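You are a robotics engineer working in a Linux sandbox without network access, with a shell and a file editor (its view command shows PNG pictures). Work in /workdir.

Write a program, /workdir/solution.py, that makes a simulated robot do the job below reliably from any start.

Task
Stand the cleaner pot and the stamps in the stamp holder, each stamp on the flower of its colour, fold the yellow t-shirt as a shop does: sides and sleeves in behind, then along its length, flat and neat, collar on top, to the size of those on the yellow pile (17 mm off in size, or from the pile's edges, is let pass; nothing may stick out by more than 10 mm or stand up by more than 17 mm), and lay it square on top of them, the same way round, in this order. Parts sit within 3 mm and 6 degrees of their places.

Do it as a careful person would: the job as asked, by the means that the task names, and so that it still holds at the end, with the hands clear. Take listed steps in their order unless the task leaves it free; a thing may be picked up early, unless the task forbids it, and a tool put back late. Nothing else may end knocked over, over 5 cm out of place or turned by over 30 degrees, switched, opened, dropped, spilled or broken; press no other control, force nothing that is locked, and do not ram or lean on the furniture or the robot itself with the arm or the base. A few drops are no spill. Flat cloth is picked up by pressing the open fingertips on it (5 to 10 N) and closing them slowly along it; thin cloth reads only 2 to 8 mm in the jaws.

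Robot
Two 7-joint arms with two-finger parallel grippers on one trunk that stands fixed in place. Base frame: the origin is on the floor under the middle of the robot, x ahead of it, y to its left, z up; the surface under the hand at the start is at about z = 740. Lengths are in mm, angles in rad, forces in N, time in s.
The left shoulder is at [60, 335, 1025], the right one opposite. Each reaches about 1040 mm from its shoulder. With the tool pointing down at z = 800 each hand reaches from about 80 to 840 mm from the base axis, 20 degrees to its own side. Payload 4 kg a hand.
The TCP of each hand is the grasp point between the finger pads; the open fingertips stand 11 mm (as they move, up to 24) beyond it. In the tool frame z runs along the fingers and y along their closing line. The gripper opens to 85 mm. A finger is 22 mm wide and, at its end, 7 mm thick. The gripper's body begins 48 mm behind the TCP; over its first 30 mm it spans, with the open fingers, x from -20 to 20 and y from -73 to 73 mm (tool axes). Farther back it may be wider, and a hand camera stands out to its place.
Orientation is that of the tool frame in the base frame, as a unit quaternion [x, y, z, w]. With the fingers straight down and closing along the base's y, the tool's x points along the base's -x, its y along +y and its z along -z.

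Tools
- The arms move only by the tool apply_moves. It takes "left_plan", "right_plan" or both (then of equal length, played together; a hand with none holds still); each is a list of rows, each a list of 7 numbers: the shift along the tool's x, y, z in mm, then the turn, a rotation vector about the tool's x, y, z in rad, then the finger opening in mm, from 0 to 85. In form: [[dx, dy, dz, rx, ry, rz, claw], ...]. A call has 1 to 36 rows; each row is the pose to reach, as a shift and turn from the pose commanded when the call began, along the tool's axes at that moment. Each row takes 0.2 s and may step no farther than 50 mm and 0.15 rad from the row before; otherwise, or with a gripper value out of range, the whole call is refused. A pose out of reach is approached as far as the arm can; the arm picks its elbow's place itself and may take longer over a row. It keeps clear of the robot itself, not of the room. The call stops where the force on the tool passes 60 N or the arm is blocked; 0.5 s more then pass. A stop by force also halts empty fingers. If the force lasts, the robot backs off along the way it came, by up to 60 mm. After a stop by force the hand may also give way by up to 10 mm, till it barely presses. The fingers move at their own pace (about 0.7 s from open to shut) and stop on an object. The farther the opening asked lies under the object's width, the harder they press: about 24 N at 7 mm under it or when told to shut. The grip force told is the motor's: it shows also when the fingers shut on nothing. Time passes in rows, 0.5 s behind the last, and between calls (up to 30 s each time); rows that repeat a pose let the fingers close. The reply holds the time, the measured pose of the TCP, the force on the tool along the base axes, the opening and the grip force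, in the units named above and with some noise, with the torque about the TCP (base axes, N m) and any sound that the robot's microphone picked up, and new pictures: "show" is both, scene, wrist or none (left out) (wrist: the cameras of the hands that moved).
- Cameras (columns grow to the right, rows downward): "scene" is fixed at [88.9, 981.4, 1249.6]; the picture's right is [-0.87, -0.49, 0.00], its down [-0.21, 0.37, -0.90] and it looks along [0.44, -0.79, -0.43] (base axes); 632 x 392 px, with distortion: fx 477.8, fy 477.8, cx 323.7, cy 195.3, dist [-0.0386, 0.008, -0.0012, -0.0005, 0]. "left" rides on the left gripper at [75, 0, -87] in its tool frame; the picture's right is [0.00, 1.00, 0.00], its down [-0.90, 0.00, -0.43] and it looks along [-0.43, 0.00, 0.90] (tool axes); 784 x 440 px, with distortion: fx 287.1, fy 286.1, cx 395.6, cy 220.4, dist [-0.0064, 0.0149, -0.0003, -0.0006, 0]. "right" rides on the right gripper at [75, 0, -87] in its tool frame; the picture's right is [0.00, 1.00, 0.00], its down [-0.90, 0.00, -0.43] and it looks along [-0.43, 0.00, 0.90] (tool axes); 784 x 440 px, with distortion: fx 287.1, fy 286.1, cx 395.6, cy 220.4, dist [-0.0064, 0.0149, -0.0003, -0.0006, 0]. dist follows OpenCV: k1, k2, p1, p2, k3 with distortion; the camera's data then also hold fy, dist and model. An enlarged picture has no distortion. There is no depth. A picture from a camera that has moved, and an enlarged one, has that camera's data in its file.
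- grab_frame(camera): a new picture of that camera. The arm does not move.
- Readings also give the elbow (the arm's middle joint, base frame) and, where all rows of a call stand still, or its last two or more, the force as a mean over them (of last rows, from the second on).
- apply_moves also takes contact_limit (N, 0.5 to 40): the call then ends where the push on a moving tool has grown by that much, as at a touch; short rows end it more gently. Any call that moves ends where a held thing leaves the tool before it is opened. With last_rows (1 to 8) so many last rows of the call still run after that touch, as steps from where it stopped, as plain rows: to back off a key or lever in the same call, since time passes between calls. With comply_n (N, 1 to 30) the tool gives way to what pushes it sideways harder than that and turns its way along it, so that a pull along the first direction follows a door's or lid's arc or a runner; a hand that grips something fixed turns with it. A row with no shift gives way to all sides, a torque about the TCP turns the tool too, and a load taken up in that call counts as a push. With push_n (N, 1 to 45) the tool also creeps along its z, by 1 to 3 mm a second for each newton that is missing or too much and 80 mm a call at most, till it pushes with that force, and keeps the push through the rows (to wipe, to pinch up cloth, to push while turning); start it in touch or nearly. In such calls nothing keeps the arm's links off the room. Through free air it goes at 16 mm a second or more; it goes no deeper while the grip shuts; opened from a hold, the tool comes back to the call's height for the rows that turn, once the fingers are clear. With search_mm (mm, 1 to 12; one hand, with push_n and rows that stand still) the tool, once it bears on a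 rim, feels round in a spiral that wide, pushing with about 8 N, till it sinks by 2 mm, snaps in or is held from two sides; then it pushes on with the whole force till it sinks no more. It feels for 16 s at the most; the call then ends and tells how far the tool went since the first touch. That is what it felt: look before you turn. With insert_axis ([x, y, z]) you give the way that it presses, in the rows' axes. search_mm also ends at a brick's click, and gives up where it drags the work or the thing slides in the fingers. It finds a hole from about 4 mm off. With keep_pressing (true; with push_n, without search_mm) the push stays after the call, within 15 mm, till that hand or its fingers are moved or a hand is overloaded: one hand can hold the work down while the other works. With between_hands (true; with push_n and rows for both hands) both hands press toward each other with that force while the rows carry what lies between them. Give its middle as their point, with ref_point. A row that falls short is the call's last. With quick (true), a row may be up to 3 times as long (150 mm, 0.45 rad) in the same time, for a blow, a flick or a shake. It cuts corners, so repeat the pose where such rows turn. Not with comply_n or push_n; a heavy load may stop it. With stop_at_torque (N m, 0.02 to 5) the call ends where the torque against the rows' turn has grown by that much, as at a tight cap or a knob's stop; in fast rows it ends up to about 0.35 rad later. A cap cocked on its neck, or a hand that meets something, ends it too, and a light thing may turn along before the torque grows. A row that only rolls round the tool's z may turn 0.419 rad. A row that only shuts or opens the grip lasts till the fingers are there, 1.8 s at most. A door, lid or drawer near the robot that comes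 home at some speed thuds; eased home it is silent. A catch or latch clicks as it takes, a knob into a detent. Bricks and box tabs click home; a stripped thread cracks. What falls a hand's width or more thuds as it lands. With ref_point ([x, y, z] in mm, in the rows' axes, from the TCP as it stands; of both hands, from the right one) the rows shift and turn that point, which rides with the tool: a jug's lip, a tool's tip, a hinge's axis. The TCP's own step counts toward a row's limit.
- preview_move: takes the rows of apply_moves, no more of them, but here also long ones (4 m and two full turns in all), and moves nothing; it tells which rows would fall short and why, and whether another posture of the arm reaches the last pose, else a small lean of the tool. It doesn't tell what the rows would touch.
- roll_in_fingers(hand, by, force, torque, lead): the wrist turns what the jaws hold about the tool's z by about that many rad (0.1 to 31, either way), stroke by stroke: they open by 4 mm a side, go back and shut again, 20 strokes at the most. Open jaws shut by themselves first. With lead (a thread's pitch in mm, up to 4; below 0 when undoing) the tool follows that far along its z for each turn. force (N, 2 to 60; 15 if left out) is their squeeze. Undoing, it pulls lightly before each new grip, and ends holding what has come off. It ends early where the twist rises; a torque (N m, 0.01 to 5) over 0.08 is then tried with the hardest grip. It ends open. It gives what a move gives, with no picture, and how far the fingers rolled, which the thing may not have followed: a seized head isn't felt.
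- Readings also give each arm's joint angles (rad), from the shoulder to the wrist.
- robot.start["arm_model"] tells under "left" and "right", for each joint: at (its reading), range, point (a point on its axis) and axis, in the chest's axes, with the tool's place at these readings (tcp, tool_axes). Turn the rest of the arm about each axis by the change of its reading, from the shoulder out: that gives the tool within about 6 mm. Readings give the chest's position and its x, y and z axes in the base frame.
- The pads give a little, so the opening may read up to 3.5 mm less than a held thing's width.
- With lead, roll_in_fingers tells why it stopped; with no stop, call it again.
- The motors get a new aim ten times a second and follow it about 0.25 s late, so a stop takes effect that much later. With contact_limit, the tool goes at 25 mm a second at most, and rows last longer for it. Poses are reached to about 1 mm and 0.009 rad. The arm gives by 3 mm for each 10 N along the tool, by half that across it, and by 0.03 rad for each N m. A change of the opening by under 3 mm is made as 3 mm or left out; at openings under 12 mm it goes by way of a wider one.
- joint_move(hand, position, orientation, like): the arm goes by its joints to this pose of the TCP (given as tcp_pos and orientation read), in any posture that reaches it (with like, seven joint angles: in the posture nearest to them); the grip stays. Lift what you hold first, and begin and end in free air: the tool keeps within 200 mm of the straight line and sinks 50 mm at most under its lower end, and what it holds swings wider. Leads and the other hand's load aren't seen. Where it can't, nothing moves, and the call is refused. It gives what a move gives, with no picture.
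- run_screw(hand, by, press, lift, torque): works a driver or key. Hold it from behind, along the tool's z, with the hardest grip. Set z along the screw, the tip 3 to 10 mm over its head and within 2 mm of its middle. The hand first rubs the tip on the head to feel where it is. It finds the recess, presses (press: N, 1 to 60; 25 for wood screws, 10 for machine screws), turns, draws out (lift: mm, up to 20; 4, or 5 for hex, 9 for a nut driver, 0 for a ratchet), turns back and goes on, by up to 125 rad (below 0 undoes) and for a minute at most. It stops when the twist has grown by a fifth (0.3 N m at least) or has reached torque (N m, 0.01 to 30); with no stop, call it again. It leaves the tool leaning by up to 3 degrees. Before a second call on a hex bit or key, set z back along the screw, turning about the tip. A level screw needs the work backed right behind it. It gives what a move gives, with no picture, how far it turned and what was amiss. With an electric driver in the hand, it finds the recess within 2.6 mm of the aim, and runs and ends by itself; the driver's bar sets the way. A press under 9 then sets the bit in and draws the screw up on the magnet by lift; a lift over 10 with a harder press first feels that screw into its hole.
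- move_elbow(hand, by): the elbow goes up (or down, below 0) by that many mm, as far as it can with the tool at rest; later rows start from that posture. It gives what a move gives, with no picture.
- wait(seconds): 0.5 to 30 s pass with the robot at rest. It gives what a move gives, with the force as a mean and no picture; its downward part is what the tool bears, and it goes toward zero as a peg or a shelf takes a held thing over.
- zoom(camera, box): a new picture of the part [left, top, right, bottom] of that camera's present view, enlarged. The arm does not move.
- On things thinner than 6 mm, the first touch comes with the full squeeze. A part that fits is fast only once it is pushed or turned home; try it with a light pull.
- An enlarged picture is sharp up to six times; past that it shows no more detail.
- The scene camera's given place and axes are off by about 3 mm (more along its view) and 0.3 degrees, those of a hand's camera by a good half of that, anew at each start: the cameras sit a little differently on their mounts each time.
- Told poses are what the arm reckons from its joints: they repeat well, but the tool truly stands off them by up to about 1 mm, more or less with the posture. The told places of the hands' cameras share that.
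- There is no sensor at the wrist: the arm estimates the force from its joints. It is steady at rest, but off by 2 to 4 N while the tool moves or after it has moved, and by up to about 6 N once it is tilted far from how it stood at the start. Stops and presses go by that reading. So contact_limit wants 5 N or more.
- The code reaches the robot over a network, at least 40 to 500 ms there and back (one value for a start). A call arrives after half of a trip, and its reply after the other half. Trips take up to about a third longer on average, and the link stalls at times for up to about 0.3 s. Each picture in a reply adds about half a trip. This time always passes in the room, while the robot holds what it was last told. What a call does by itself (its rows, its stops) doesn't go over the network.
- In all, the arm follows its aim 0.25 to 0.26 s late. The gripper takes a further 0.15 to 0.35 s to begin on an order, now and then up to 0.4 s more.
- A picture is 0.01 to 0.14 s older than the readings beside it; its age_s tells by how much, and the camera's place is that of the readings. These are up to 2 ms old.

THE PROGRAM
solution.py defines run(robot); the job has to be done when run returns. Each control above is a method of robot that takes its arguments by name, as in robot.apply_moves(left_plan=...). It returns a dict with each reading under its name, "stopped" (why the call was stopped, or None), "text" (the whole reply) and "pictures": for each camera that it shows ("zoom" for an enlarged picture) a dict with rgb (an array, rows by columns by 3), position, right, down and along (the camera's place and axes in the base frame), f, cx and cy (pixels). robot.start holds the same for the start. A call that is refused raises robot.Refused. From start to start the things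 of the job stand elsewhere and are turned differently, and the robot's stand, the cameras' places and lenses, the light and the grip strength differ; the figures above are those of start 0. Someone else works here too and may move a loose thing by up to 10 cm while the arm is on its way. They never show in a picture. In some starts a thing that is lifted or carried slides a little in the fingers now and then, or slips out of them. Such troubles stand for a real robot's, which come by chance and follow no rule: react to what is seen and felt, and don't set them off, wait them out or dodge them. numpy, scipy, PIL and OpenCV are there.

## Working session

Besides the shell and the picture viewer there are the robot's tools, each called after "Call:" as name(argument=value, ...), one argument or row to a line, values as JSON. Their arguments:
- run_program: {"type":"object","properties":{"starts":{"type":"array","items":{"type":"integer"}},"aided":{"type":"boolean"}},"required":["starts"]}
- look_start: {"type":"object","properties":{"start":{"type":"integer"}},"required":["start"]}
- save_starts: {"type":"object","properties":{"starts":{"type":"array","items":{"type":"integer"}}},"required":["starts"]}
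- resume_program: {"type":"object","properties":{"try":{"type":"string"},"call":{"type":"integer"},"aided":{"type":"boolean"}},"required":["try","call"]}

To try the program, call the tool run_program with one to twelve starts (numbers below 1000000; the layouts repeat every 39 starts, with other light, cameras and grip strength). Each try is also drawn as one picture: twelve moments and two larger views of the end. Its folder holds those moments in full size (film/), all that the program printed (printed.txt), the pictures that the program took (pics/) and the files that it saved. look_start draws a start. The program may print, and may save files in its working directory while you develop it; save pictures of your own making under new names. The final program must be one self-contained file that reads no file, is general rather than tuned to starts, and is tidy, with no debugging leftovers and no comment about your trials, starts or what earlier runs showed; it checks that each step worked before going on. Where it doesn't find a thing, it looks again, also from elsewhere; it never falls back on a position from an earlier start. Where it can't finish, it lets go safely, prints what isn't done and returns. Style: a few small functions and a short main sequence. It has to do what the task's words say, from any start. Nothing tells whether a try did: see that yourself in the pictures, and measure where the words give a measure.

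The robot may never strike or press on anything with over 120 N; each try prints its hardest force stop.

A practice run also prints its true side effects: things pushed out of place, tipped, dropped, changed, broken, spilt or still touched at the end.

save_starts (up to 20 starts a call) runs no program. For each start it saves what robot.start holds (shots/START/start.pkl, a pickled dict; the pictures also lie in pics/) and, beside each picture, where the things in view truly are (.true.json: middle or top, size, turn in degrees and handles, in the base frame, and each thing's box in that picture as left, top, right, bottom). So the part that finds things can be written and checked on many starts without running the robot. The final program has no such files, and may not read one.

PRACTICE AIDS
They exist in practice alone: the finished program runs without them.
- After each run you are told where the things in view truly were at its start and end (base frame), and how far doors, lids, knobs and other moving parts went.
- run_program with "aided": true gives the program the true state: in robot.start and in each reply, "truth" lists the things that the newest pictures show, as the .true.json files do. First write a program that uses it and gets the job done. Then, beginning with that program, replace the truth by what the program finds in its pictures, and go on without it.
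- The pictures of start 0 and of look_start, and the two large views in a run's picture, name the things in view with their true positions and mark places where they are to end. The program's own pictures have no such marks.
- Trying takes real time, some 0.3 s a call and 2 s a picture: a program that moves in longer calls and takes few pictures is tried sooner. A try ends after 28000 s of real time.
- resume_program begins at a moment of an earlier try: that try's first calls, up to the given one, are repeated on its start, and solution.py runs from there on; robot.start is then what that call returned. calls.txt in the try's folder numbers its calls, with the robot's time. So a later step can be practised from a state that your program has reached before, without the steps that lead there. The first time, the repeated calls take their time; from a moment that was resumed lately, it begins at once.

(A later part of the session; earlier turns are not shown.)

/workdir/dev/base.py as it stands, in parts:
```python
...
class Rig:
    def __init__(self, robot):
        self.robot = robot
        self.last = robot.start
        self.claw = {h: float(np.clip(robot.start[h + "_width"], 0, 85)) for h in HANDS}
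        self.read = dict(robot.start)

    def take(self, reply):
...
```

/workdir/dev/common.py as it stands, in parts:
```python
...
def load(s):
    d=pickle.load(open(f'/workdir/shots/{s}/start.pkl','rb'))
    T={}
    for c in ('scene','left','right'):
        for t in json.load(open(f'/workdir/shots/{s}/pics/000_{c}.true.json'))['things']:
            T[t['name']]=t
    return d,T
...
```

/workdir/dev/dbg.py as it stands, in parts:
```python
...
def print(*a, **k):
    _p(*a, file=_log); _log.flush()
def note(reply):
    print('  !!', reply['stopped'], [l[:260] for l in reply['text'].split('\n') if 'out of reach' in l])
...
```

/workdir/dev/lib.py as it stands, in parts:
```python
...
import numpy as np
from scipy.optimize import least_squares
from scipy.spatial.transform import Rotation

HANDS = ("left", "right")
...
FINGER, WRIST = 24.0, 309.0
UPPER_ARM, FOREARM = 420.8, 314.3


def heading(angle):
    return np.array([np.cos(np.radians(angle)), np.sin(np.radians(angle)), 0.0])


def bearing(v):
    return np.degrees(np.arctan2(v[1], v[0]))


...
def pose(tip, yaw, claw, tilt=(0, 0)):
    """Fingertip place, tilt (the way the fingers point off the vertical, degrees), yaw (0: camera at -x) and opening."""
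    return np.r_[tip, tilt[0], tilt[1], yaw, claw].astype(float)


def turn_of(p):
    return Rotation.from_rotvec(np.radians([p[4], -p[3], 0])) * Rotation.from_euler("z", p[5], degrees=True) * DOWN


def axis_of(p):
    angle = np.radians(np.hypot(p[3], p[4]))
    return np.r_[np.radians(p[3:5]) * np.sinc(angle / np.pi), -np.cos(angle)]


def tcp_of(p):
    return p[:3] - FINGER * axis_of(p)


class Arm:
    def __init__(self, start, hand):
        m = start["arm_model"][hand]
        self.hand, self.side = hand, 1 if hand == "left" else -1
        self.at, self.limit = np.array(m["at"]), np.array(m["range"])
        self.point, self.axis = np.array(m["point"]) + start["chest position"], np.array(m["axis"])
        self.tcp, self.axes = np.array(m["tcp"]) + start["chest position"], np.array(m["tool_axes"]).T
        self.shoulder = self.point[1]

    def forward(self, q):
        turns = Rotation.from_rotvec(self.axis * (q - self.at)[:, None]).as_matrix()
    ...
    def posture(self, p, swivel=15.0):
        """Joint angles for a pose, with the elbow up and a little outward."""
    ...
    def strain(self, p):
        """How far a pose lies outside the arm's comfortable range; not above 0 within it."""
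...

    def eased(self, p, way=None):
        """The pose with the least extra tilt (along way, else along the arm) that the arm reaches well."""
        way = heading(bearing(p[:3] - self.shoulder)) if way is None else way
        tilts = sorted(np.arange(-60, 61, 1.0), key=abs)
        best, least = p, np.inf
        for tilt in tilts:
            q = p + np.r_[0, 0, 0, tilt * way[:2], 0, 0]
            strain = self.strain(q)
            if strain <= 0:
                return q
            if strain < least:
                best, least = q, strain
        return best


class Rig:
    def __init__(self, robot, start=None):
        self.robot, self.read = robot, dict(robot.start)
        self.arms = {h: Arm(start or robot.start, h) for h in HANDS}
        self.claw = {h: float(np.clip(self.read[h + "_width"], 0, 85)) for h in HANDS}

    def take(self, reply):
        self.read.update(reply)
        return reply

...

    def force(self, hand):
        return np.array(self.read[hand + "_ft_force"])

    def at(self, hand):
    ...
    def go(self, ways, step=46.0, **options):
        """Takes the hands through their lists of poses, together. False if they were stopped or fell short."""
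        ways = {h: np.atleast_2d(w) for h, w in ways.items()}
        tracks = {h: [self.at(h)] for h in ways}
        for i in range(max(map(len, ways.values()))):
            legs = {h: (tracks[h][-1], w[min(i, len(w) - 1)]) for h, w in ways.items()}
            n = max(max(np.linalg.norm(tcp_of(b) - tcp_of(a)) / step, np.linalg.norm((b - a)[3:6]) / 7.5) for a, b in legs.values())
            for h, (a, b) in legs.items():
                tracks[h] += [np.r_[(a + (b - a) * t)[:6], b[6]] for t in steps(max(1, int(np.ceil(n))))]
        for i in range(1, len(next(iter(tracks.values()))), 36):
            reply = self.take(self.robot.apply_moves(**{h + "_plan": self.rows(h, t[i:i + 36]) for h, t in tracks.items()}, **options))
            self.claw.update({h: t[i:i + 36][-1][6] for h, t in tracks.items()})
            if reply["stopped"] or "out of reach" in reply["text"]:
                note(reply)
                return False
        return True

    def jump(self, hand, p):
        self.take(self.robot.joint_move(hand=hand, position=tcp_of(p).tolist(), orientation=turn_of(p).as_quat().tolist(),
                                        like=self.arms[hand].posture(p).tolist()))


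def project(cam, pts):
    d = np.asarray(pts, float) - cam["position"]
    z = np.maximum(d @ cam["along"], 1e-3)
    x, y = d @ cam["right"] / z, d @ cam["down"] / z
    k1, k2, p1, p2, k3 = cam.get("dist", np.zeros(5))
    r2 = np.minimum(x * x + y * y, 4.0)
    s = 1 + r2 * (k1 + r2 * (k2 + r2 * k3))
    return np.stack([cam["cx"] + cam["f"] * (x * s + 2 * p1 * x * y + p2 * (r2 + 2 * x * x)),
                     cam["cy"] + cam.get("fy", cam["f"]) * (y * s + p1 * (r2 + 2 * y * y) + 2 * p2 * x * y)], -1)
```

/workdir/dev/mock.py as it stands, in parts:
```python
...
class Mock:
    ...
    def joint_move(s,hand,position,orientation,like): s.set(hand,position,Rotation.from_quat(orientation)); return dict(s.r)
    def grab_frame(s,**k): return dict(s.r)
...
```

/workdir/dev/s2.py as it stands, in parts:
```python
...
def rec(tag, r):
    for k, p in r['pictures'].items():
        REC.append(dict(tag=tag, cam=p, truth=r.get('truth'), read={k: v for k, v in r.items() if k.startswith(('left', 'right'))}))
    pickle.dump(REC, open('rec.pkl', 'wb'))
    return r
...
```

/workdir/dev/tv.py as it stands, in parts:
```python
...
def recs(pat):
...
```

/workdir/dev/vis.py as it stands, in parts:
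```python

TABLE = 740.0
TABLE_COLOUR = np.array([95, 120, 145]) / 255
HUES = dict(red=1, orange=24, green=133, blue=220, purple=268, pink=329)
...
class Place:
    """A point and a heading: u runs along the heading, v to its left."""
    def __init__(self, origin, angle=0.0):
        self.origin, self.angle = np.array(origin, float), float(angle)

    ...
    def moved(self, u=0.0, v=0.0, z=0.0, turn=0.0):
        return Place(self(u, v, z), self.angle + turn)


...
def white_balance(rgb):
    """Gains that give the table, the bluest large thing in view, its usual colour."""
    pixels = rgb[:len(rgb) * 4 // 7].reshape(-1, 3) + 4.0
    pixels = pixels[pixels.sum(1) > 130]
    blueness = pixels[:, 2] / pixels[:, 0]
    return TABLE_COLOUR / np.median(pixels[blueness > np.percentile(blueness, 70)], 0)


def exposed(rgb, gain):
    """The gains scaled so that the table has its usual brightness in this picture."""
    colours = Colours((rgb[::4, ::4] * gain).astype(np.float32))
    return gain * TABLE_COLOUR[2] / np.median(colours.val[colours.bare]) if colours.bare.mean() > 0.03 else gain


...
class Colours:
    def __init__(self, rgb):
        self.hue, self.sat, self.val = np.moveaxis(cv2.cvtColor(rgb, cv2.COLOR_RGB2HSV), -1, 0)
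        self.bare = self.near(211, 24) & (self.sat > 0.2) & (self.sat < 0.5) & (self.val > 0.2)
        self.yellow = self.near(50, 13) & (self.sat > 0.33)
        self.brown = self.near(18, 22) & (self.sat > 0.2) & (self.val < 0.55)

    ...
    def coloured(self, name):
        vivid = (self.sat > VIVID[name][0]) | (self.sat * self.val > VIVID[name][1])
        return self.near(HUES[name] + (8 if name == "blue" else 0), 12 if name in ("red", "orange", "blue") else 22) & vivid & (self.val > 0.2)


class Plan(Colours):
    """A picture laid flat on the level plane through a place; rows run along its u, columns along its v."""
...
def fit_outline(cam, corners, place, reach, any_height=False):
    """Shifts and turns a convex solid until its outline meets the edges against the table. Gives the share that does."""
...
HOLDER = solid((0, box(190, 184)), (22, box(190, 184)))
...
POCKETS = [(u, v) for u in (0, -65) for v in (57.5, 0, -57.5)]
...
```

View /workdir/start0/pics/000_scene.png

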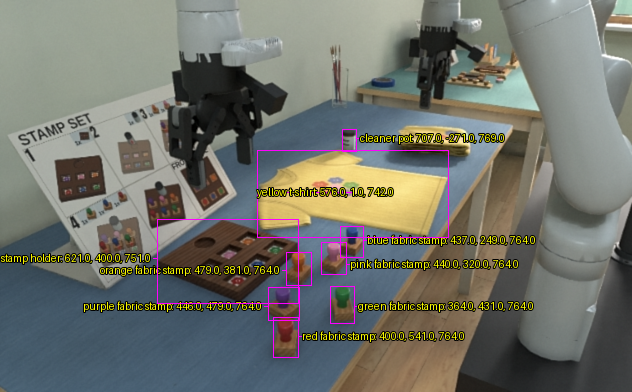

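```bash
cd /workdir; cat dev/tags.py dev/mock.py dev/tv.py dev/common.py dev/t1.py dev/t3.py; ls runs; cat runs/014_start31/log.txt
```

```text
"""python3 dev/tags.py RUN tag[,tag] cols w [crop] : sheet of recorded pictures by tag over all starts of a run"""
import sys,glob,pickle,cv2,numpy as np
run,tags,cols,w=sys.argv[1],sys.argv[2].split(','),int(sys.argv[3]),int(sys.argv[4])
crop=eval(sys.argv[5]) if len(sys.argv)>5 else (0,0,784,440)
h=int(w*(crop[3]-crop[1])/(crop[2]-crop[0])); ims=[]
for d in sorted(glob.glob(f'/workdir/runs/{run}_*'),key=lambda d:int(d.split('start')[-1])):
    try: R=pickle.load(open(d+'/rec.pkl','rb'))
    except Exception: continue
    for t in tags:
        r=[r for r in R if r['tag']==t]
        im=np.zeros((h,w,3),np.uint8)
        if r:
            a=r[-1]['cam']['rgb'][...,::-1]
            if a.shape[:2]==(440,784): a=a[crop[1]:crop[3],crop[0]:crop[2]]
            s=min(w/a.shape[1],h/a.shape[0]); a=cv2.resize(a,None,fx=s,fy=s,interpolation=cv2.INTER_AREA)[:h,:w]; im[:a.shape[0],:a.shape[1]]=a
        cv2.putText(im,d.split('start')[-1]+' '+t,(4,16),0,.55,(0,0,255),2); ims.append(im)
while len(ims)%cols: ims.append(np.zeros_like(ims[0]))
cv2.imwrite('/workdir/viz/s.png',np.vstack([np.hstack(ims[i:i+cols]) for i in range(0,len(ims),cols)]))
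"""Kinematic dry run of solution.py (no cloth physics): catches exceptions and strained poses."""
import sys,os,pickle,json,numpy as np
sys.path.insert(0,'/workdir'); sys.path.insert(0,'/workdir/dev'); os.chdir('/tmp')
from scipy.spatial.transform import Rotation
import solution as sol
from common import load
class Mock:
    class Refused(Exception): pass
    def __init__(s,n):
        s.start,T=load(n); lay=json.load(open('/workdir/dev/layouts.json'))[str(n)]
        s.truth=list(T.values())+[dict(name='folded yellow t-shirt',centre=[lay[2],lay[3],771],yaw=-90)]
        s.truth+=[] if 'stamp holder' in T else [dict(name='stamp holder',centre=[lay[0]+45,lay[1]+400,751],yaw=-90)]
        s.start['truth']=s.truth; s.r=dict(s.start,stopped=None,text=''); s.arms={h:sol.Arm(s.start,h) for h in sol.HANDS}
    def set(s,h,p,R):
        s.r[h+'_tcp_pos']=list(p); s.r[h+'_orientation']=list(R.as_quat()); s.r[h+'_joint angles']=[0]*7
    def apply_moves(s,**k):
        for h in sol.HANDS:
            if h+'_plan' in k:
                rows=np.array(k[h+'_plan']); assert len(rows)<=36
                d=np.diff(np.vstack([np.zeros(7),rows]),axis=0); assert np.linalg.norm(d[:,:3],axis=1).max()<=50.01,d
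                R=Rotation.from_quat(s.r[h+'_orientation']); p=np.array(s.r[h+'_tcp_pos'])
                for r in rows:
                    z=(R*Rotation.from_rotvec(r[3:6])).apply([0,0,1.]); w=p+R.apply(r[:3])-309*z
                    D=np.linalg.norm(w-s.arms[h].shoulder)
                    if D>728 or D<255: print('wrist',h,round(D),np.round(p+R.apply(r[:3])))
                s.set(h,p+R.apply(rows[-1,:3]),R*Rotation.from_rotvec(rows[-1,3:6])); s.r[h+'_width']=max(4,rows[-1,6])
        s.r['time']+=.5+.2*len(rows); return dict(s.r)
    def joint_move(s,hand,position,orientation,like): s.set(hand,position,Rotation.from_quat(orientation)); return dict(s.r)
    def grab_frame(s,**k): return dict(s.r)
    zoom=grab_frame
def fake(g):
    T={t['name']:t for t in g.robot.truth}; return T,T['folded yellow t-shirt']
if os.environ.get('SKIP'): sol.stamps=fake
sol.rec=lambda t,r:r
for n in map(int,sys.argv[1:]): sol.run(Mock(n)); print(n,'ok')
import sys,glob,pickle,time,numpy as np,cv2,os
sys.path.insert(0,'/workdir/dev'); os.chdir('/tmp')
exec(open('/workdir/dev/lib.py').read()+open('/workdir/dev/vis.py').read())
np.set_printoptions(precision=1,suppress=True,linewidth=200)
def recs(pat):
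    for d in sorted(glob.glob('/workdir/runs/'+pat)):
        if not os.path.exists(d+'/rec.pkl'): continue
        R=pickle.load(open(d+'/rec.pkl','rb')); gain={}
        for i,r in enumerate(R):
            c=r['cam']; hand=c.get('hand') or ('right' if i==1 or r['tag'] in('pot','pot held','down','strip','final') else 'left'); r['hand']=hand
            if hand not in gain: gain[hand]=white_balance(c['rgb'])
            c['gain']=exposed(c['rgb'],gain[hand]); c.setdefault('claw',85 if r['tag'] in ('survey','holder','end','down','strip','packet','final') else 45); r['T']={t['name'].split()[0] if 'stamp holder' not in t['name'] else 'holder':t for t in (r['truth'] or [])[::-1]}
            yield d.split('/')[-1],r
import pickle, json, numpy as np, cv2
def load(s):
    d=pickle.load(open(f'/workdir/shots/{s}/start.pkl','rb'))
    T={}
    for c in ('scene','left','right'):
        for t in json.load(open(f'/workdir/shots/{s}/pics/000_{c}.true.json'))['things']:
            T[t['name']]=t
    return d,T
def save(name,rgb):
    cv2.imwrite('/workdir/viz/'+name,rgb[...,::-1])
def pic(path):
    p=json.load(open(path+'.json'))
    p={k:(np.array(v,float) if isinstance(v,list) else v) for k,v in p.items()}
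    p['rgb']=cv2.imread(path+'.png')[...,::-1].copy()
    return p
def project(p,X):
    d=np.asarray(X,float)-p['position']
    z=d@p['along']; x=d@p['right']/z; y=d@p['down']/z
    k1,k2,p1,p2,k3=p.get('dist',np.zeros(5)); r2=x*x+y*y
    s=1+r2*(k1+r2*(k2+r2*k3))
    return np.stack([p['cx']+p['f']*(x*s+2*p1*x*y+p2*(r2+2*x*x)),p['cy']+p.get('fy',p['f'])*(y*s+p1*(r2+2*y*y)+2*p2*x*y)],-1)
def ortho(p,c,ang,half,z,res=1.0,grid=50):
    a=np.radians(ang); u=np.array([np.cos(a),np.sin(a),0]); v=np.array([-np.sin(a),np.cos(a),0])
    U,V=np.meshgrid(np.arange(half[0],-half[0],-res),np.arange(half[1],-half[1],-res),indexing='ij')
    X=np.array([c[0],c[1],z])+U[...,None]*u+V[...,None]*v
    m=project(p,X).astype(np.float32)
    im=cv2.remap(p['rgb'],m[...,0],m[...,1],cv2.INTER_CUBIC)
    if grid:
        for k in range(-int(half[0]//grid),int(half[0]//grid)+1):
            r=int(round((half[0]-k*grid)/res)); 
            if r<im.shape[0]: im[r,::3]=(255,0,0) if k==0 else 0
            cv2.putText(im,str(k*grid),(0,r),0,.35,(255,255,255))
        for k in range(-int(half[1]//grid),int(half[1]//grid)+1):
            r=int(round((half[1]-k*grid)/res))
            if r<im.shape[1]: im[::3,r]=(255,0,0) if k==0 else 0
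            cv2.putText(im,str(k*grid),(r,10),0,.35,(255,255,255))
    return im
exec(open('/workdir/dev/tv.py').read())
E={}
def add(k,d,p,t,extra=()):
    if p is None: print('MISS',k,d); return
    e=np.r_[p.origin[:2]-t['centre'][:2],wrap(p.angle-t.get('yaw',0)-90,180) if 'pot' not in k else 0,extra]
    E.setdefault(k,[]).append(e)
    if np.abs(e[:2]).max()>(12 if 'coarse' in k else 4) or (abs(e[2])>2 and 'coarse' not in k): print('BAD',k,d,e)
t0=time.time()
for d,r in recs('01[34]*'):
    c,T,tag=r['cam'],r['T'],r['tag']
    if tag=='survey' and r['hand']=='left' and 'holder' in T:
        H=spot_holder(c); add('coarse holder',d,H,T['holder'])
        for col in HUES:
            p=spot_stamp(c,col,H)
            if col in T and project(c,np.r_[T[col]['centre'][:2],788])[1]<245: add('coarse stamp',d+col,p,T[col])
            elif p and col in T and np.linalg.norm(p.origin[:2]-T[col]['centre'][:2])>15: print('FALSE',d,col,p.origin,T[col]['centre'])
    if tag=='survey' and r['hand']=='right':
        if 'cleaner' in T and project(c,T['cleaner']['centre'])[1]>15: add('coarse pot',d,spot_pot(c),T['cleaner'])
        elif spot_pot(c): print('FALSE pot',d,spot_pot(c).origin)
    if tag in('pot','pot2') and 'cleaner' in T and T['cleaner']['tilt']==0 and np.abs(project(c,T['cleaner']['centre'])-[392,220]).max()<100:
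        n=Place(np.r_[np.array(T['cleaner']['centre'][:2])+[16,-15],740]); p=spot_pot(c,n); add('coarse pot near',d+tag,p,T['cleaner'])
        if p: s,p=fit_outline(c,POT,p,8); add('pot',d+tag,p,T['cleaner'],[s*100])
    if tag.startswith('stamp') and tag.split()[1] in T:
        col=tag.split()[1]; n=Place(np.r_[np.array(T[col]['centre'][:2])+[6,-5],740])
        s,p=fit_stamp(c,n); add('stamp',d+col,p,T[col],[s*100,knob_share(c,p,col)*100,max(knob_share(c,p,k) for k in HUES if k!=col)*100])
    if tag in('holder','end'):
        s,p=fit_outline(c,HOLDER,Place(np.r_[np.array(T['holder']['centre'][:2])+[5,-4],740],3),12,True); add('holder '+tag,d,p,T['holder'],[s*100,p.origin[2]-740])
for k,v in E.items(): v=np.array(v); print(k,len(v),'mean',v.mean(0),'sd',v.std(0),'min',v.min(0),'max',v.max(0))
print(time.time()-t0)
exec(open('/workdir/dev/tv.py').read())
import re
ims=[]
for d,r in recs('01[34]*'):
    c,T,tag=r['cam'],r['T'],r['tag']
    if tag=='survey' and r['hand']=='right' and 'folded' in T:
        t=max((t for t in r['truth'] if 'folded' in t['name']),key=lambda t:t['centre'][2]); P=Place(np.r_[t['centre'][:2],775],t['yaw']+90)
        s,p=fit_print(Plan(c,P.moved(-60),(100,100),1),np.arange(-8,8.1,.5))
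        S=fit_shirt(c); S2=S and fit_shirt(c,S); oc=np.array(T['yellow']['own_corners'],float); S0=Place((oc[0]+oc[1])/2,bearing(oc[0]-oc[1])-90).moved(232)
        s2,p2=fit_print(Plan(c,S0.moved(28,0,2),(100,100),1),np.arange(-8,8.1,.5))
        print(d,P.origin[:2],P.angle,'print',round(s,2),P.local(p.origin),round(p.angle-P.angle,1),'| shirt',S and (S0.local(S.origin),round(S.angle-S0.angle)),S2 and (S0.local(S2.origin),round(S2.angle-S0.angle,1)),'print',round(s2,2),S0.local(p2.origin),round(p2.angle-S0.angle,1))
        if d in('014_start13','014_start31','014_start37'):
            a=np.clip(Plan(c,P,(130,130),.8).rgb[::-1,::-1]*255,0,255).astype(np.uint8).copy(); cv2.rectangle(a,(int((130-94.5)/.8),int((130-114.5)/.8)),(int((130+94.5)/.8),int((130+114.5)/.8)),(255,0,0)); ims.append(a)
    if tag in('down','strip') and d in('014_start31','014_start5','014_start0'):
        o=np.array(re.search(r'strip at \[(.*)\]',open(f'/workdir/runs/{d}/log.txt').read())[1].split(),float); S=Place(o,-90)
        pl=Plan(c,S.moved(220,40,6),(245,230),1); k=Cloth(pl,(220,40))
        print(d,tag,k.corner(-1,1),k.corner(0,1),[k.span(1,u).round().tolist() for u in (20,100,200,300,346,400)],[k.span(0,v).round().tolist() for v in (-70,0,70)],k.area)
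cv2.imwrite('/workdir/viz/a.png',np.hstack(ims)[...,::-1])
002_start1
004_start5
005_start5
006_start5
007_start5
008_start0
008_start13
009_start0
009_start13
009_start32
009_start34
009_start4
009_start8
010_start0
010_start10
010_start22
010_start29
010_start31
010_start32
010_start38
010_start7
010_start8
010_start9
011_start7
012_start0
012_start10
012_start13
012_start15
012_start29
012_start31
012_start32
012_start7
012_start8
013_start0
013_start2
013_start23
013_start24
013_start38
013_start5
014_start0
014_start13
014_start15
014_start2
014_start23
014_start24
014_start31
014_start37
014_start5
014_start7
var 31 ('v', 16, 0, 36)
lean 0.0 182.39965855766604 240.6919659451504
lean 0.0 149.74985506552065 180
pot off [0 2 0] hover [-0.4 -0.1 10.9  0.  -0.2  0.2] end [ 0.1  1.2 -0.3  0.2 -0.2 -0.2] dt 18.1 None ['the left tool went since the first touch: [-0.3, 0.1, -0.1]']
purple off [-2  0  1] hover [-0.2 -0.5 12.  -0.3 -0.1  0. ] end [-2.5 -3.1  1.1  0.7 -0.3  0.8] dt 17.4 None ['the left tool went since the first touch: [-0.7, -2.8, -7.1]']
pink off [-2  0 -1] hover [ 0.4 -0.3 12.2  0.5 -0.   0.1] end [ 3.   4.7  7.2  0.3  0.2 -1.1] dt 17.5 None ['the left tool went since the first touch: [4.2, 4.6, -1.7]']
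orange off [ 1  1 -2] hover [ 0.5  0.8 11.5 -0.2  0.1 -0.2] end [-7.4  4.5  0.8  0.3  0.3 -1.3] dt 17.4 None ['the left tool went since the first touch: [-8.6, 2.5, -7.7]']
red off [-2 -2  1] hover [-0.5 -0.2 12.  -0.2 -0.3 -0.1] end [-5.   1.1  6.   0.3 -0.5  0.2] dt 17.5 None ['the left tool went since the first touch: [-3.3, 3.1, -2.1]']
blue off [-2  2  2] hover [-0.8  0.5 11.5  0.  -0.1 -0.1] end [-5.9  5.6  6.7  0.1 -0.5  0.6] dt 17.4 None ['the left tool went since the first touch: [-3.8, 3.2, -2.3]']
green off [ 1 -1 -1] hover [ 0.3 -0.3 12.1  0.3  0.1  0.3] end [ 2.4 -2.   8.5  1.1  0.   0.1] dt 17.4 None ['the left tool went since the first touch: [0.0, -0.9, -0.7]']
placed [('red ', 782.0, 18), ('blue', 781.0, 18), ('gree', 786.0, 0), ('purp', 780.0, 19), ('pink', 781.0, 24), ('oran', 780.0, 19), ('clea', 782.0, 0)]
pile [ 501. -329.  776.] 15.0
strip at [480. 251. 740.]
pinch (3.7, array([0.4, 1.1, 5. ])) (3.1, array([ 1.6, -1. ,  2.5])) None real 492
laid1 t=268.1 real=807 l: [389.6 227.9 751.5   9.7   8.2  90. ] f1.7 w2.7 q[-0.6  1.3  0.6 -0.1] r: [ 389.3 -146.4  750.8   17.1  -10.4   89.9] f2.0 w3.1 q[ 0.4  0.6  0.2 -2.9]
down [  6. -31.   4. 146. 350. 235. 346.  57.] corners [ 350.  235.    4.  148.    6. -100.  426.  -88.] 760.0
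pinch (2.7, array([ 0.6, -1. ,  2.3])) (3.7, array([0.5, 1. , 1.7])) None real 946
laid2 t=292.2 real=991 l: [521.7 231.4 747.5  15.4   5.2  90. ] f2.6 w2.4 q[-0.5  1.2  0.5  0.1] r: [442.4 -94.1 752.   24.7  -9.8  89.8] f0.6 w3.7 q[ 0.7 -0.1  0.2 -2.4]
strip [426.  90.   6.  97.   6. -85. 425. -72.] 762.0
pinch (4.8, array([ 3.6, -2.5,  4.8])) (5.4, array([-0.4,  1.5,  4.1])) None real 1149
laid3 t=323.4 real=1204 l: [419.6 219.2 762.5  -0.7 -24.6 269.6] f2.2 w4.8 q[-0.6 -0.1  0.4 -1.5] r: [556.9 217.2 759.7   5.9   1.5 269.8] f2.0 w5.1 q[-0.4  0.5  1.3  0.6]
packet [  2.  96.  -7. -85. 165. -92. 172.  84.] 795.0
pinch (7.1, array([ 5. ,  0.3, 11.4])) (4.8, array([-4. ,  1.5, 10.9])) None real 1368
delta [ 0. -0.  0.] d 134.5
hang t=355.5 real=1464 l: [ 382.7 -287.3 1003.     1.4  -11.4  195.1] f-0.7 w6.5 q[-0.6  0.4  1.5 -1.5] r: [ 420.8 -419.7  999.4   -2.2   11.2  195.4] f-0.2 w4.4 q[-0.2 -0.1  1.3  0.7]
laid4 t=358.9 real=1505 l: [ 496.8 -260.6  797.2    2.5  -11.2  194.8] f0.2 w6.8 q[-0.6  0.5  1.1 -1.4] r: [ 533.6 -394.5  794.8   -2.3   11.2  195. ] f2.1 w4.4 q[-0.2 -0.1  0.9  0.5]
onpile [  59.   -81.    55.7   80.3 -180.4   91.8 -124.   -92. ] 831.0
```

```bash
cd /workdir; python3 - <<'E'
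import pickle,cv2,numpy as np
ims=[]
for s in (31,0):
    R=pickle.load(open(f'runs/014_start{s}/rec.pkl','rb'))
    print([r['tag'] for r in R])
    for t in ('down','strip','packet','final'):
        r=[r for r in R if r['tag']==t]
        ims.append(r[0]['cam']['rgb'][...,::-1] if r else np.zeros((440,784,3),np.uint8))
a=np.vstack([np.hstack([ims[i],ims[i+4]]) for i in range(4)])
cv2.imwrite('viz/s.png',cv2.resize(a,None,fx=.8,fy=.8,interpolation=cv2.INTER_AREA))
E
```

```text
['survey', 'survey', 'pot', 'pot2', 'stamp purple', 'stamp pink', 'stamp orange', 'stamp red', 'stamp blue', 'stamp green', 'end', 'down', 'strip', 'packet', 'final']
['survey', 'survey', 'pot', 'pot2', 'stamp purple', 'stamp pink', 'stamp orange', 'stamp red', 'stamp blue', 'stamp green', 'end', 'down', 'strip', 'packet', 'final']
```

View /workdir/viz/s.png

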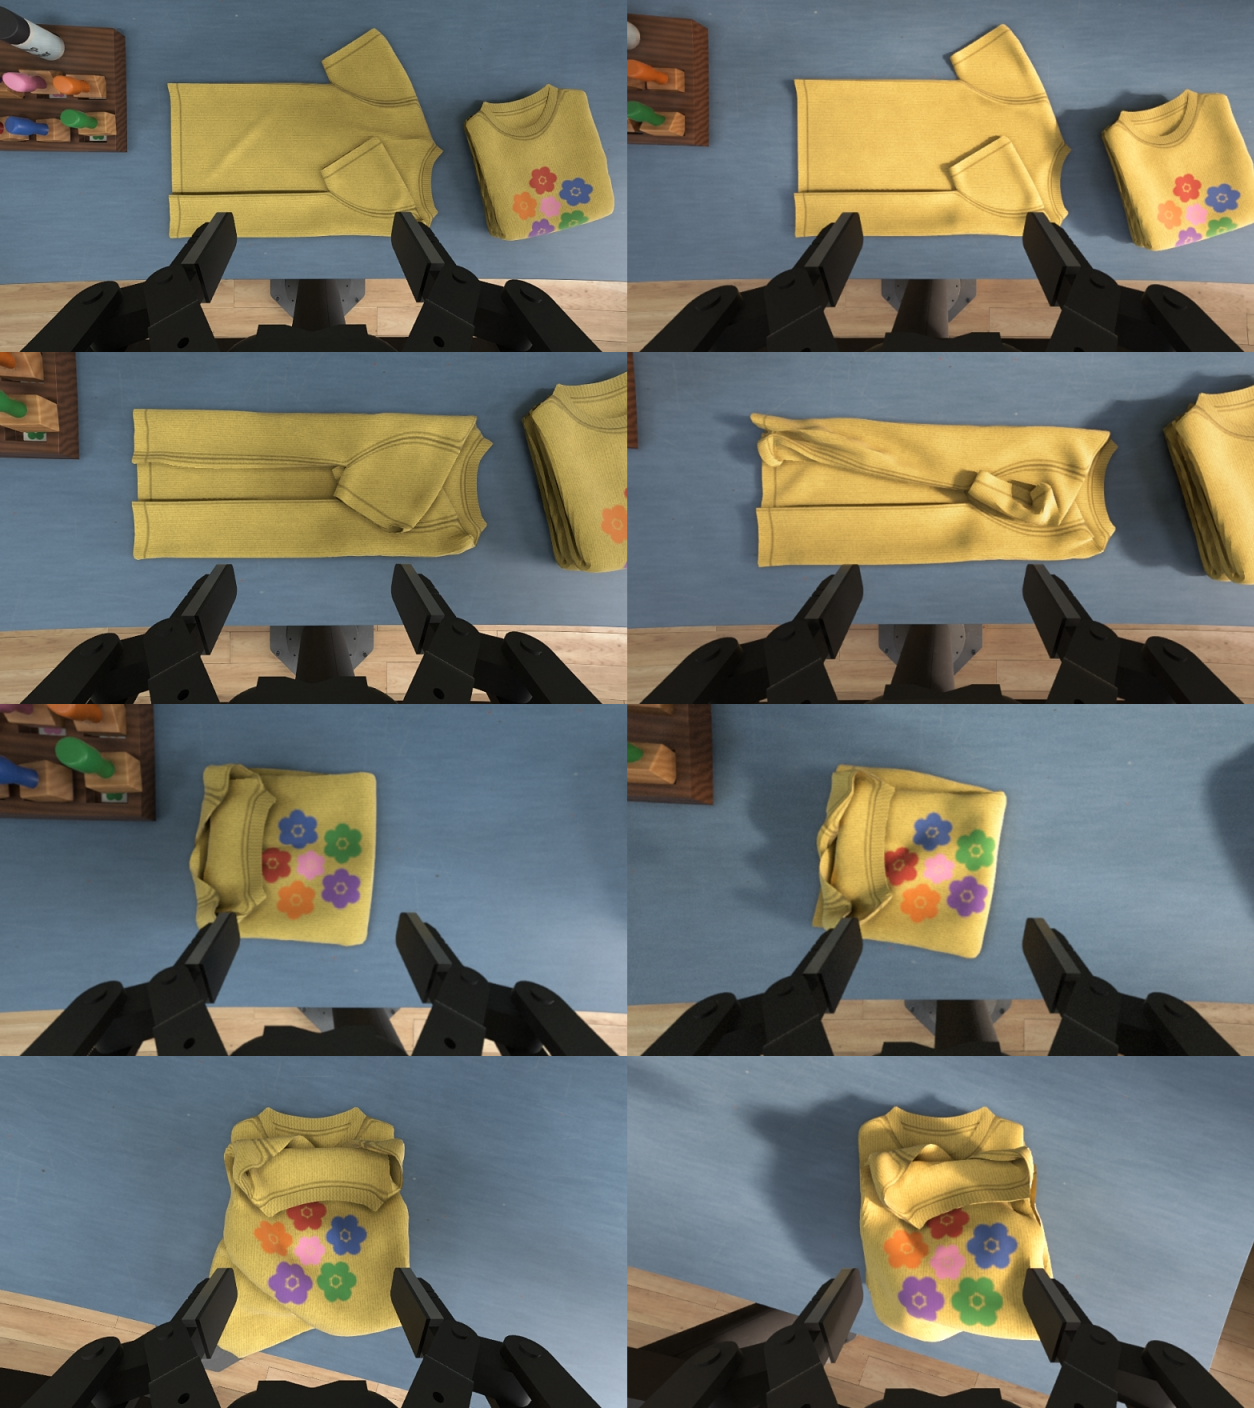

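```bash
cd /workdir; cp dev/lib.py dev/lib_old.py; python3 - <<'E'
s=open('dev/lib.py').read()
s=s.replace('''from scipy.optimize import least_squares
''','''from scipy.optimize import least_squares, linear_sum_assignment
''')
s=s.replace('''UPPER_ARM, FOREARM = 420.8, 314.3

''','''UPPER_ARM, FOREARM = 420.8, 314.3
EYE, SIGHT = np.array([75.0, 0.0, -111.0]), np.array([-0.2, 0.0, 0.98])
TILTS = sorted(np.arange(-60, 66, 1.0), key=lambda t: abs(t - 0.1))
TABLE, CLEAR = 740.0, 850.0


class Undone(Exception):
    pass

''')
s=s.replace('''def turn_of(p):''','''def raised(p, by=0.0, claw=None):
    return np.r_[p[:3] + by * Z, p[3:6], p[6] if claw is None else claw]


def backed(p, by, claw=None):
    return np.r_[p[:3] - by * axis_of(p), p[3:6], p[6] if claw is None else claw]


def turn_of(p):''')
a=s.index('    def eased(self'); b=s.index('class Rig:')
s=s[:a]+'''    def easiest(self, poses):
        """The first pose that the arm reaches well, else the one that strains it least."""
        tried = []
        for p in poses:
            tried.append((self.strain(p), p))
            if tried[-1][0] <= 0:
                break
        return min(tried, key=lambda t: t[0])[1]

    def eased(self, p, way=None):
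        """The pose with the least extra tilt (along way, else along the arm) that the arm reaches well."""
        way = heading(bearing(p[:3] - self.shoulder)) if way is None else way
        return self.easiest(p + np.r_[0, 0, 0, tilt * way[:2], 0, 0] for tilt in TILTS)

    def viewpoint(self, centre, distance, yaw=180):
        """A pose that has a point in the upper half of the picture, clear of the fingers, seen as steeply as the arm allows."""
        way = heading(bearing(centre - self.shoulder))
        turns = (pose((0, 0, 0), yaw, 85, tilt * way - 11 * heading(yaw)) for tilt in TILTS)
        return self.easiest(np.r_[centre - turn_of(p).apply(EYE + distance * SIGHT), p[3:]] for p in turns)


'''+s[b:]
s=s.replace('''    def __init__(self, robot, start=None):
        self.robot, self.read = robot, dict(robot.start)
        self.arms = {h: Arm(start or robot.start, h) for h in HANDS}
''','''    def __init__(self, robot):
        self.robot, self.read = robot, dict(robot.start)
        self.arms = {h: Arm(robot.start, h) for h in HANDS}
        self.mounts = {h: self.mount(h, robot.start["pictures"][h]) for h in HANDS}
        self.gains, self.nearer = {}, dict.fromkeys(HANDS, 0.0)
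''')
s=s.replace('''    def force(self, hand):
        return np.array(self.read[hand + "_ft_force"])
''','''    def in_tool(self, hand, way):
        return Rotation.from_quat(self.read[hand + "_orientation"]).inv().apply(way)

    def mount(self, hand, cam):
        axes = {k: self.in_tool(hand, cam[k]) for k in ("right", "down", "along")}
        return dict(cam, position=self.in_tool(hand, np.subtract(cam["position"], self.read[hand + "_tcp_pos"])), **axes)
''')
s=s.replace('''                note(reply)
''','')
a=s.index('    def jump(self'); b=s.index('def project(')
s=s[:a]+'''    def jump(self, hand, p):
        try:
            self.take(self.robot.joint_move(hand=hand, position=tcp_of(p).tolist(), orientation=turn_of(p).as_quat().tolist(),
                                            like=self.arms[hand].posture(p).tolist()))
        except self.robot.Refused:
            pass
        return self.go({hand: p})

    def over(self, hand, p):
        return self.arms[hand].eased(raised(p, max(CLEAR - p[2], 0)))

    def travel(self, **goals):
        """Takes hands to their poses above the things on the table; a hand without a goal gets out of the way first."""
        for group in ({h: a.parked for h, a in self.arms.items() if h not in goals and np.abs(self.at(h) - a.parked)[:6].max() > 20}, goals):
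            ways = {h: [raised(self.over(h, self.at(h)), claw=p[6]), self.over(h, p), p] for h, p in group.items()}
            if ways and not self.go(ways):
                self.go({h: self.arms[h].eased(raised(self.at(h), 50)) for h in group})
                if not all(self.jump(h, self.over(h, p)) and self.go({h: p}) for h, p in group.items()):
                    raise Undone("an arm cannot get to its place")

    def look(self, hand, centre=None, radius=None):
        """A picture from a hand's camera; with a centre and a radius, of that part alone."""
        if centre is None:
            cam = self.robot.grab_frame(camera=hand)["pictures"][hand]
            self.gains.setdefault(hand, white_balance(cam["rgb"]))
        else:
            mount, point = self.mounts[hand], self.in_tool(hand, centre - self.read[hand + "_tcp_pos"])
            size = np.array(mount["rgb"].shape[1::-1])
            middle, half = np.clip(project(mount, point), 20, size - 20), radius * mount["f"] / np.linalg.norm(point - mount["position"])
            corners = np.clip([middle - half, middle + half], 0, size)
            cam = self.robot.zoom(camera=hand, box=corners.astype(int).ravel().tolist())["pictures"]["zoom"]
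        return dict(cam, position=cam["position"] + self.nearer[hand] * np.array(cam["along"]), gain=exposed(cam["rgb"], self.gains[hand]), claw=self.claw[hand])

    def view(self, hand, centre, distance, yaw=180):
        self.travel(**{hand: self.arms[hand].viewpoint(np.asarray(centre, float), distance, yaw)})
        return self.look(hand)

    def search(self, hands, spot, what):
        """Looks over the table from one place after another until spot finds something in a picture."""
        for x, y, distance in ((600, 335, 560), (440, 335, 520), (780, 335, 540), (560, 40, 560), (460, 560, 420), (620, 260, 400)):
            for hand in hands:
                found = spot(self.view(hand, (x, y * self.arms[hand].side, TABLE), distance))
                if found is not None:
                    return found
        raise Undone(f"the {what} is nowhere to be seen")


'''+s[b:]
s=s.replace('''        self.shoulder = self.point[1]
''','''        self.shoulder = self.point[1]
        self.parked = pose((420, 560 * self.side, 1000), 180, 85)
''')
open('dev/lib.py','w').write(s)
v=open('dev/vis.py').read().replace('TABLE = 740.0\n','')
open('dev/vis.py','w').write(v)
E
cat > dev/t4.py <<'E'
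exec(open('/workdir/dev/tv.py').read())
ims=[]
for d,r in recs('013*'):
    c,T,tag=r['cam'],r['T'],r['tag']
    if tag=='holder':
        s,H=fit_outline(c,HOLDER,Place(np.r_[np.array(T['holder']['centre'][:2])+[5,-4],740],3),12,True)
        print(d,c['position'],H.origin,H.angle,T['holder']['yaw'],c['rgb'].shape)
        for turn in (0,90,180,270):
            P=H.moved(turn=turn)
            sh=np.array([[Plan(c,P.moved(u,v,13),(12,12),.5).coloured(k).mean() for k in HUES] for u,v in POCKETS])
            i,j=linear_sum_assignment(-np.sqrt(sh)); print(turn,[list(HUES)[k] for k in j],sh[i,j]*100, (sh.sum(1)-sh[i,j])*100) if turn==0 else print(turn,sh[i,j].min()*100,np.sqrt(sh[i,j]).sum(),end=' | ')
        print()
        ims.append(np.clip(Plan(c,H.moved(z=13),(110,110),.7).rgb[::-1,::-1]*255,0,255).astype(np.uint8))
cv2.imwrite('/workdir/viz/a.png',np.hstack(ims[:4])[...,::-1])
E
python3 dev/t4.py; python3 -c "
import pickle;R=pickle.load(open('/workdir/runs/014_start31/rec.pkl','rb'));print({k:(getattr(v,'shape',v),type(v).__name__) for k,v in R[2]['cam'].items()});print({k:(getattr(v,'shape',v),type(v).__name__) for k,v in R[0]['cam'].items()}); print(R[0]['truth'][0]); print([t for t in R[-2]['truth'] if 'yellow' in t['name']])"; grep -n zoom runs/014_start31/calls.txt | head -2
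```

```text
013_start0 [ 620.1  400.9 1013.1] [620.5 401.8 741.7] -0.013177021043703403 -90.0 (443, 784, 3)
0 ['purple', 'pink', 'orange', 'red', 'blue', 'green'] [57.4 70.2 53.4 53.4 49.1 58.3] [0. 0. 0. 0. 0. 0.]
90 0.0 2.646502894899051 | 180 0.0 2.325739474008884 | 270 0.0 2.6522544254873157 | 
013_start2 [ 569.4  299.6 1011.7] [569.8 302.1 738.3] -0.07675079332824988 -90.0 (443, 784, 3)
0 ['purple', 'pink', 'orange', 'red', 'blue', 'green'] [58.9 69.4 53.7 56.4 48.1 58.3] [0.  0.  0.  0.4 0.  0. ]
90 0.0 2.6468514583234857 | 180 0.0 2.333396420611824 | 270 0.0 2.663502373354825 | 
013_start23 [ 769.9  250.3 1013.6] [771.2 252.  742.5] -0.01495940487120882 -90.0 (443, 784, 3)
0 ['purple', 'pink', 'orange', 'red', 'blue', 'green'] [60.8 69.5 55.7 59.2 54.2 61.3] [0. 0. 0. 0. 0. 0.]
90 0.0 2.7139667013117976 | 180 0.0 2.360058525242874 | 270 0.0 2.7330705382976537 | 
013_start24 [ 719.2  300.6 1011.4] [717.7 300.5 739.5] 0.1728841454217921 -90.0 (443, 784, 3)
0 ['purple', 'pink', 'orange', 'red', 'blue', 'green'] [59.7 65.1 55.  57.  51.4 60.7] [0.  0.  0.  0.1 0.  0. ]
90 0.0 2.6624904289790776 | 180 0.0 2.320860048927181 | 270 0.0 2.6726549840256832 | 
013_start38 [ 620.4  448.1 1013.5] [620.1 450.8 735.4] 0.01591733907149168 -90.0 (443, 784, 3)
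0 ['purple', 'pink', 'orange', 'red', 'blue', 'green'] [59.1 69.8 53.7 56.9 53.4 60.4] [0. 0. 0. 0. 0. 0.]
90 0.0 2.7037770065617464 | 180 0.0 2.337248272994451 | 270 0.0 2.698550793644681 | 
013_start5 [ 569.4  450.8 1012.5] [569.5 450.5 742.1] 0.16458159890949264 -90.0 (443, 784, 3)
0 ['purple', 'pink', 'orange', 'red', 'blue', 'green'] [62.8 70.1 57.7 60.1 55.5 62.6] [0.  0.  0.  0.4 0.  0. ]
90 0.0 2.752417723173458 | 180 0.0 2.3895319070592325 | 270 0.0 2.7622368584676043 | 
{'position': ((3,), 'ndarray'), 'right': ((3,), 'ndarray'), 'down': ((3,), 'ndarray'), 'along': ((3,), 'ndarray'), 'f': (704.3, 'float'), 'cx': (387.2, 'float'), 'cy': (293.9, 'float'), 'age_s': (0.035, 'float'), 'rgb': ((443, 784, 3), 'ndarray')}
{'position': ((3,), 'ndarray'), 'right': ((3,), 'ndarray'), 'down': ((3,), 'ndarray'), 'along': ((3,), 'ndarray'), 'f': (287.1, 'float'), 'cx': (395.6, 'float'), 'cy': (220.4, 'float'), 'fy': (286.1, 'float'), 'dist': ((5,), 'ndarray'), 'model': ('radial', 'str'), 'age_s': (0.044, 'float'), 'rgb': ((440, 784, 3), 'ndarray')}
{'name': 'red fabric stamp', 'centre': [515.0, 540.0, 764.0], 'size': [40.0, 32.0, 48.0], 'yaw': -99.0, 'tilt': 0, 'foot_top_z': [740.0, 788.0]}
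[{'name': 'yellow t-shirt', 'centre': [479.0, 182.0, 753.0], 'corners': [[576.0, 249.0, 750.0], [395.0, 258.0, 742.0], [388.0, 86.0, 748.0], [564.0, 79.0, 757.0]], 'top_z': 795.0, 'own_corners': [[465.0, 255.0, 748.0], [517.0, 251.0, 750.0], [437.0, 245.0, 749.0], [535.0, 237.0, 753.0]], 'lies_open': 0.23, 'neck': [486.0, 197.0, 765.0]}, {'name': 'folded yellow t-shirt', 'centre': [501.0, -329.0, 771.0], 'size': [189.0, 229.0, 21.0], 'yaw': -75.0, 'tilt': 0, 'foot_top_z': [761.0, 782.0]}, {'name': 'folded yellow t-shirt', 'centre': [504.0, -331.0, 750.0], 'size': [189.0, 229.0, 21.0], 'yaw': -78.0, 'tilt': 0, 'foot_top_z': [738.0, 762.0]}]
6:6 20.1 s zoom
12:12 36.9 s zoom
```

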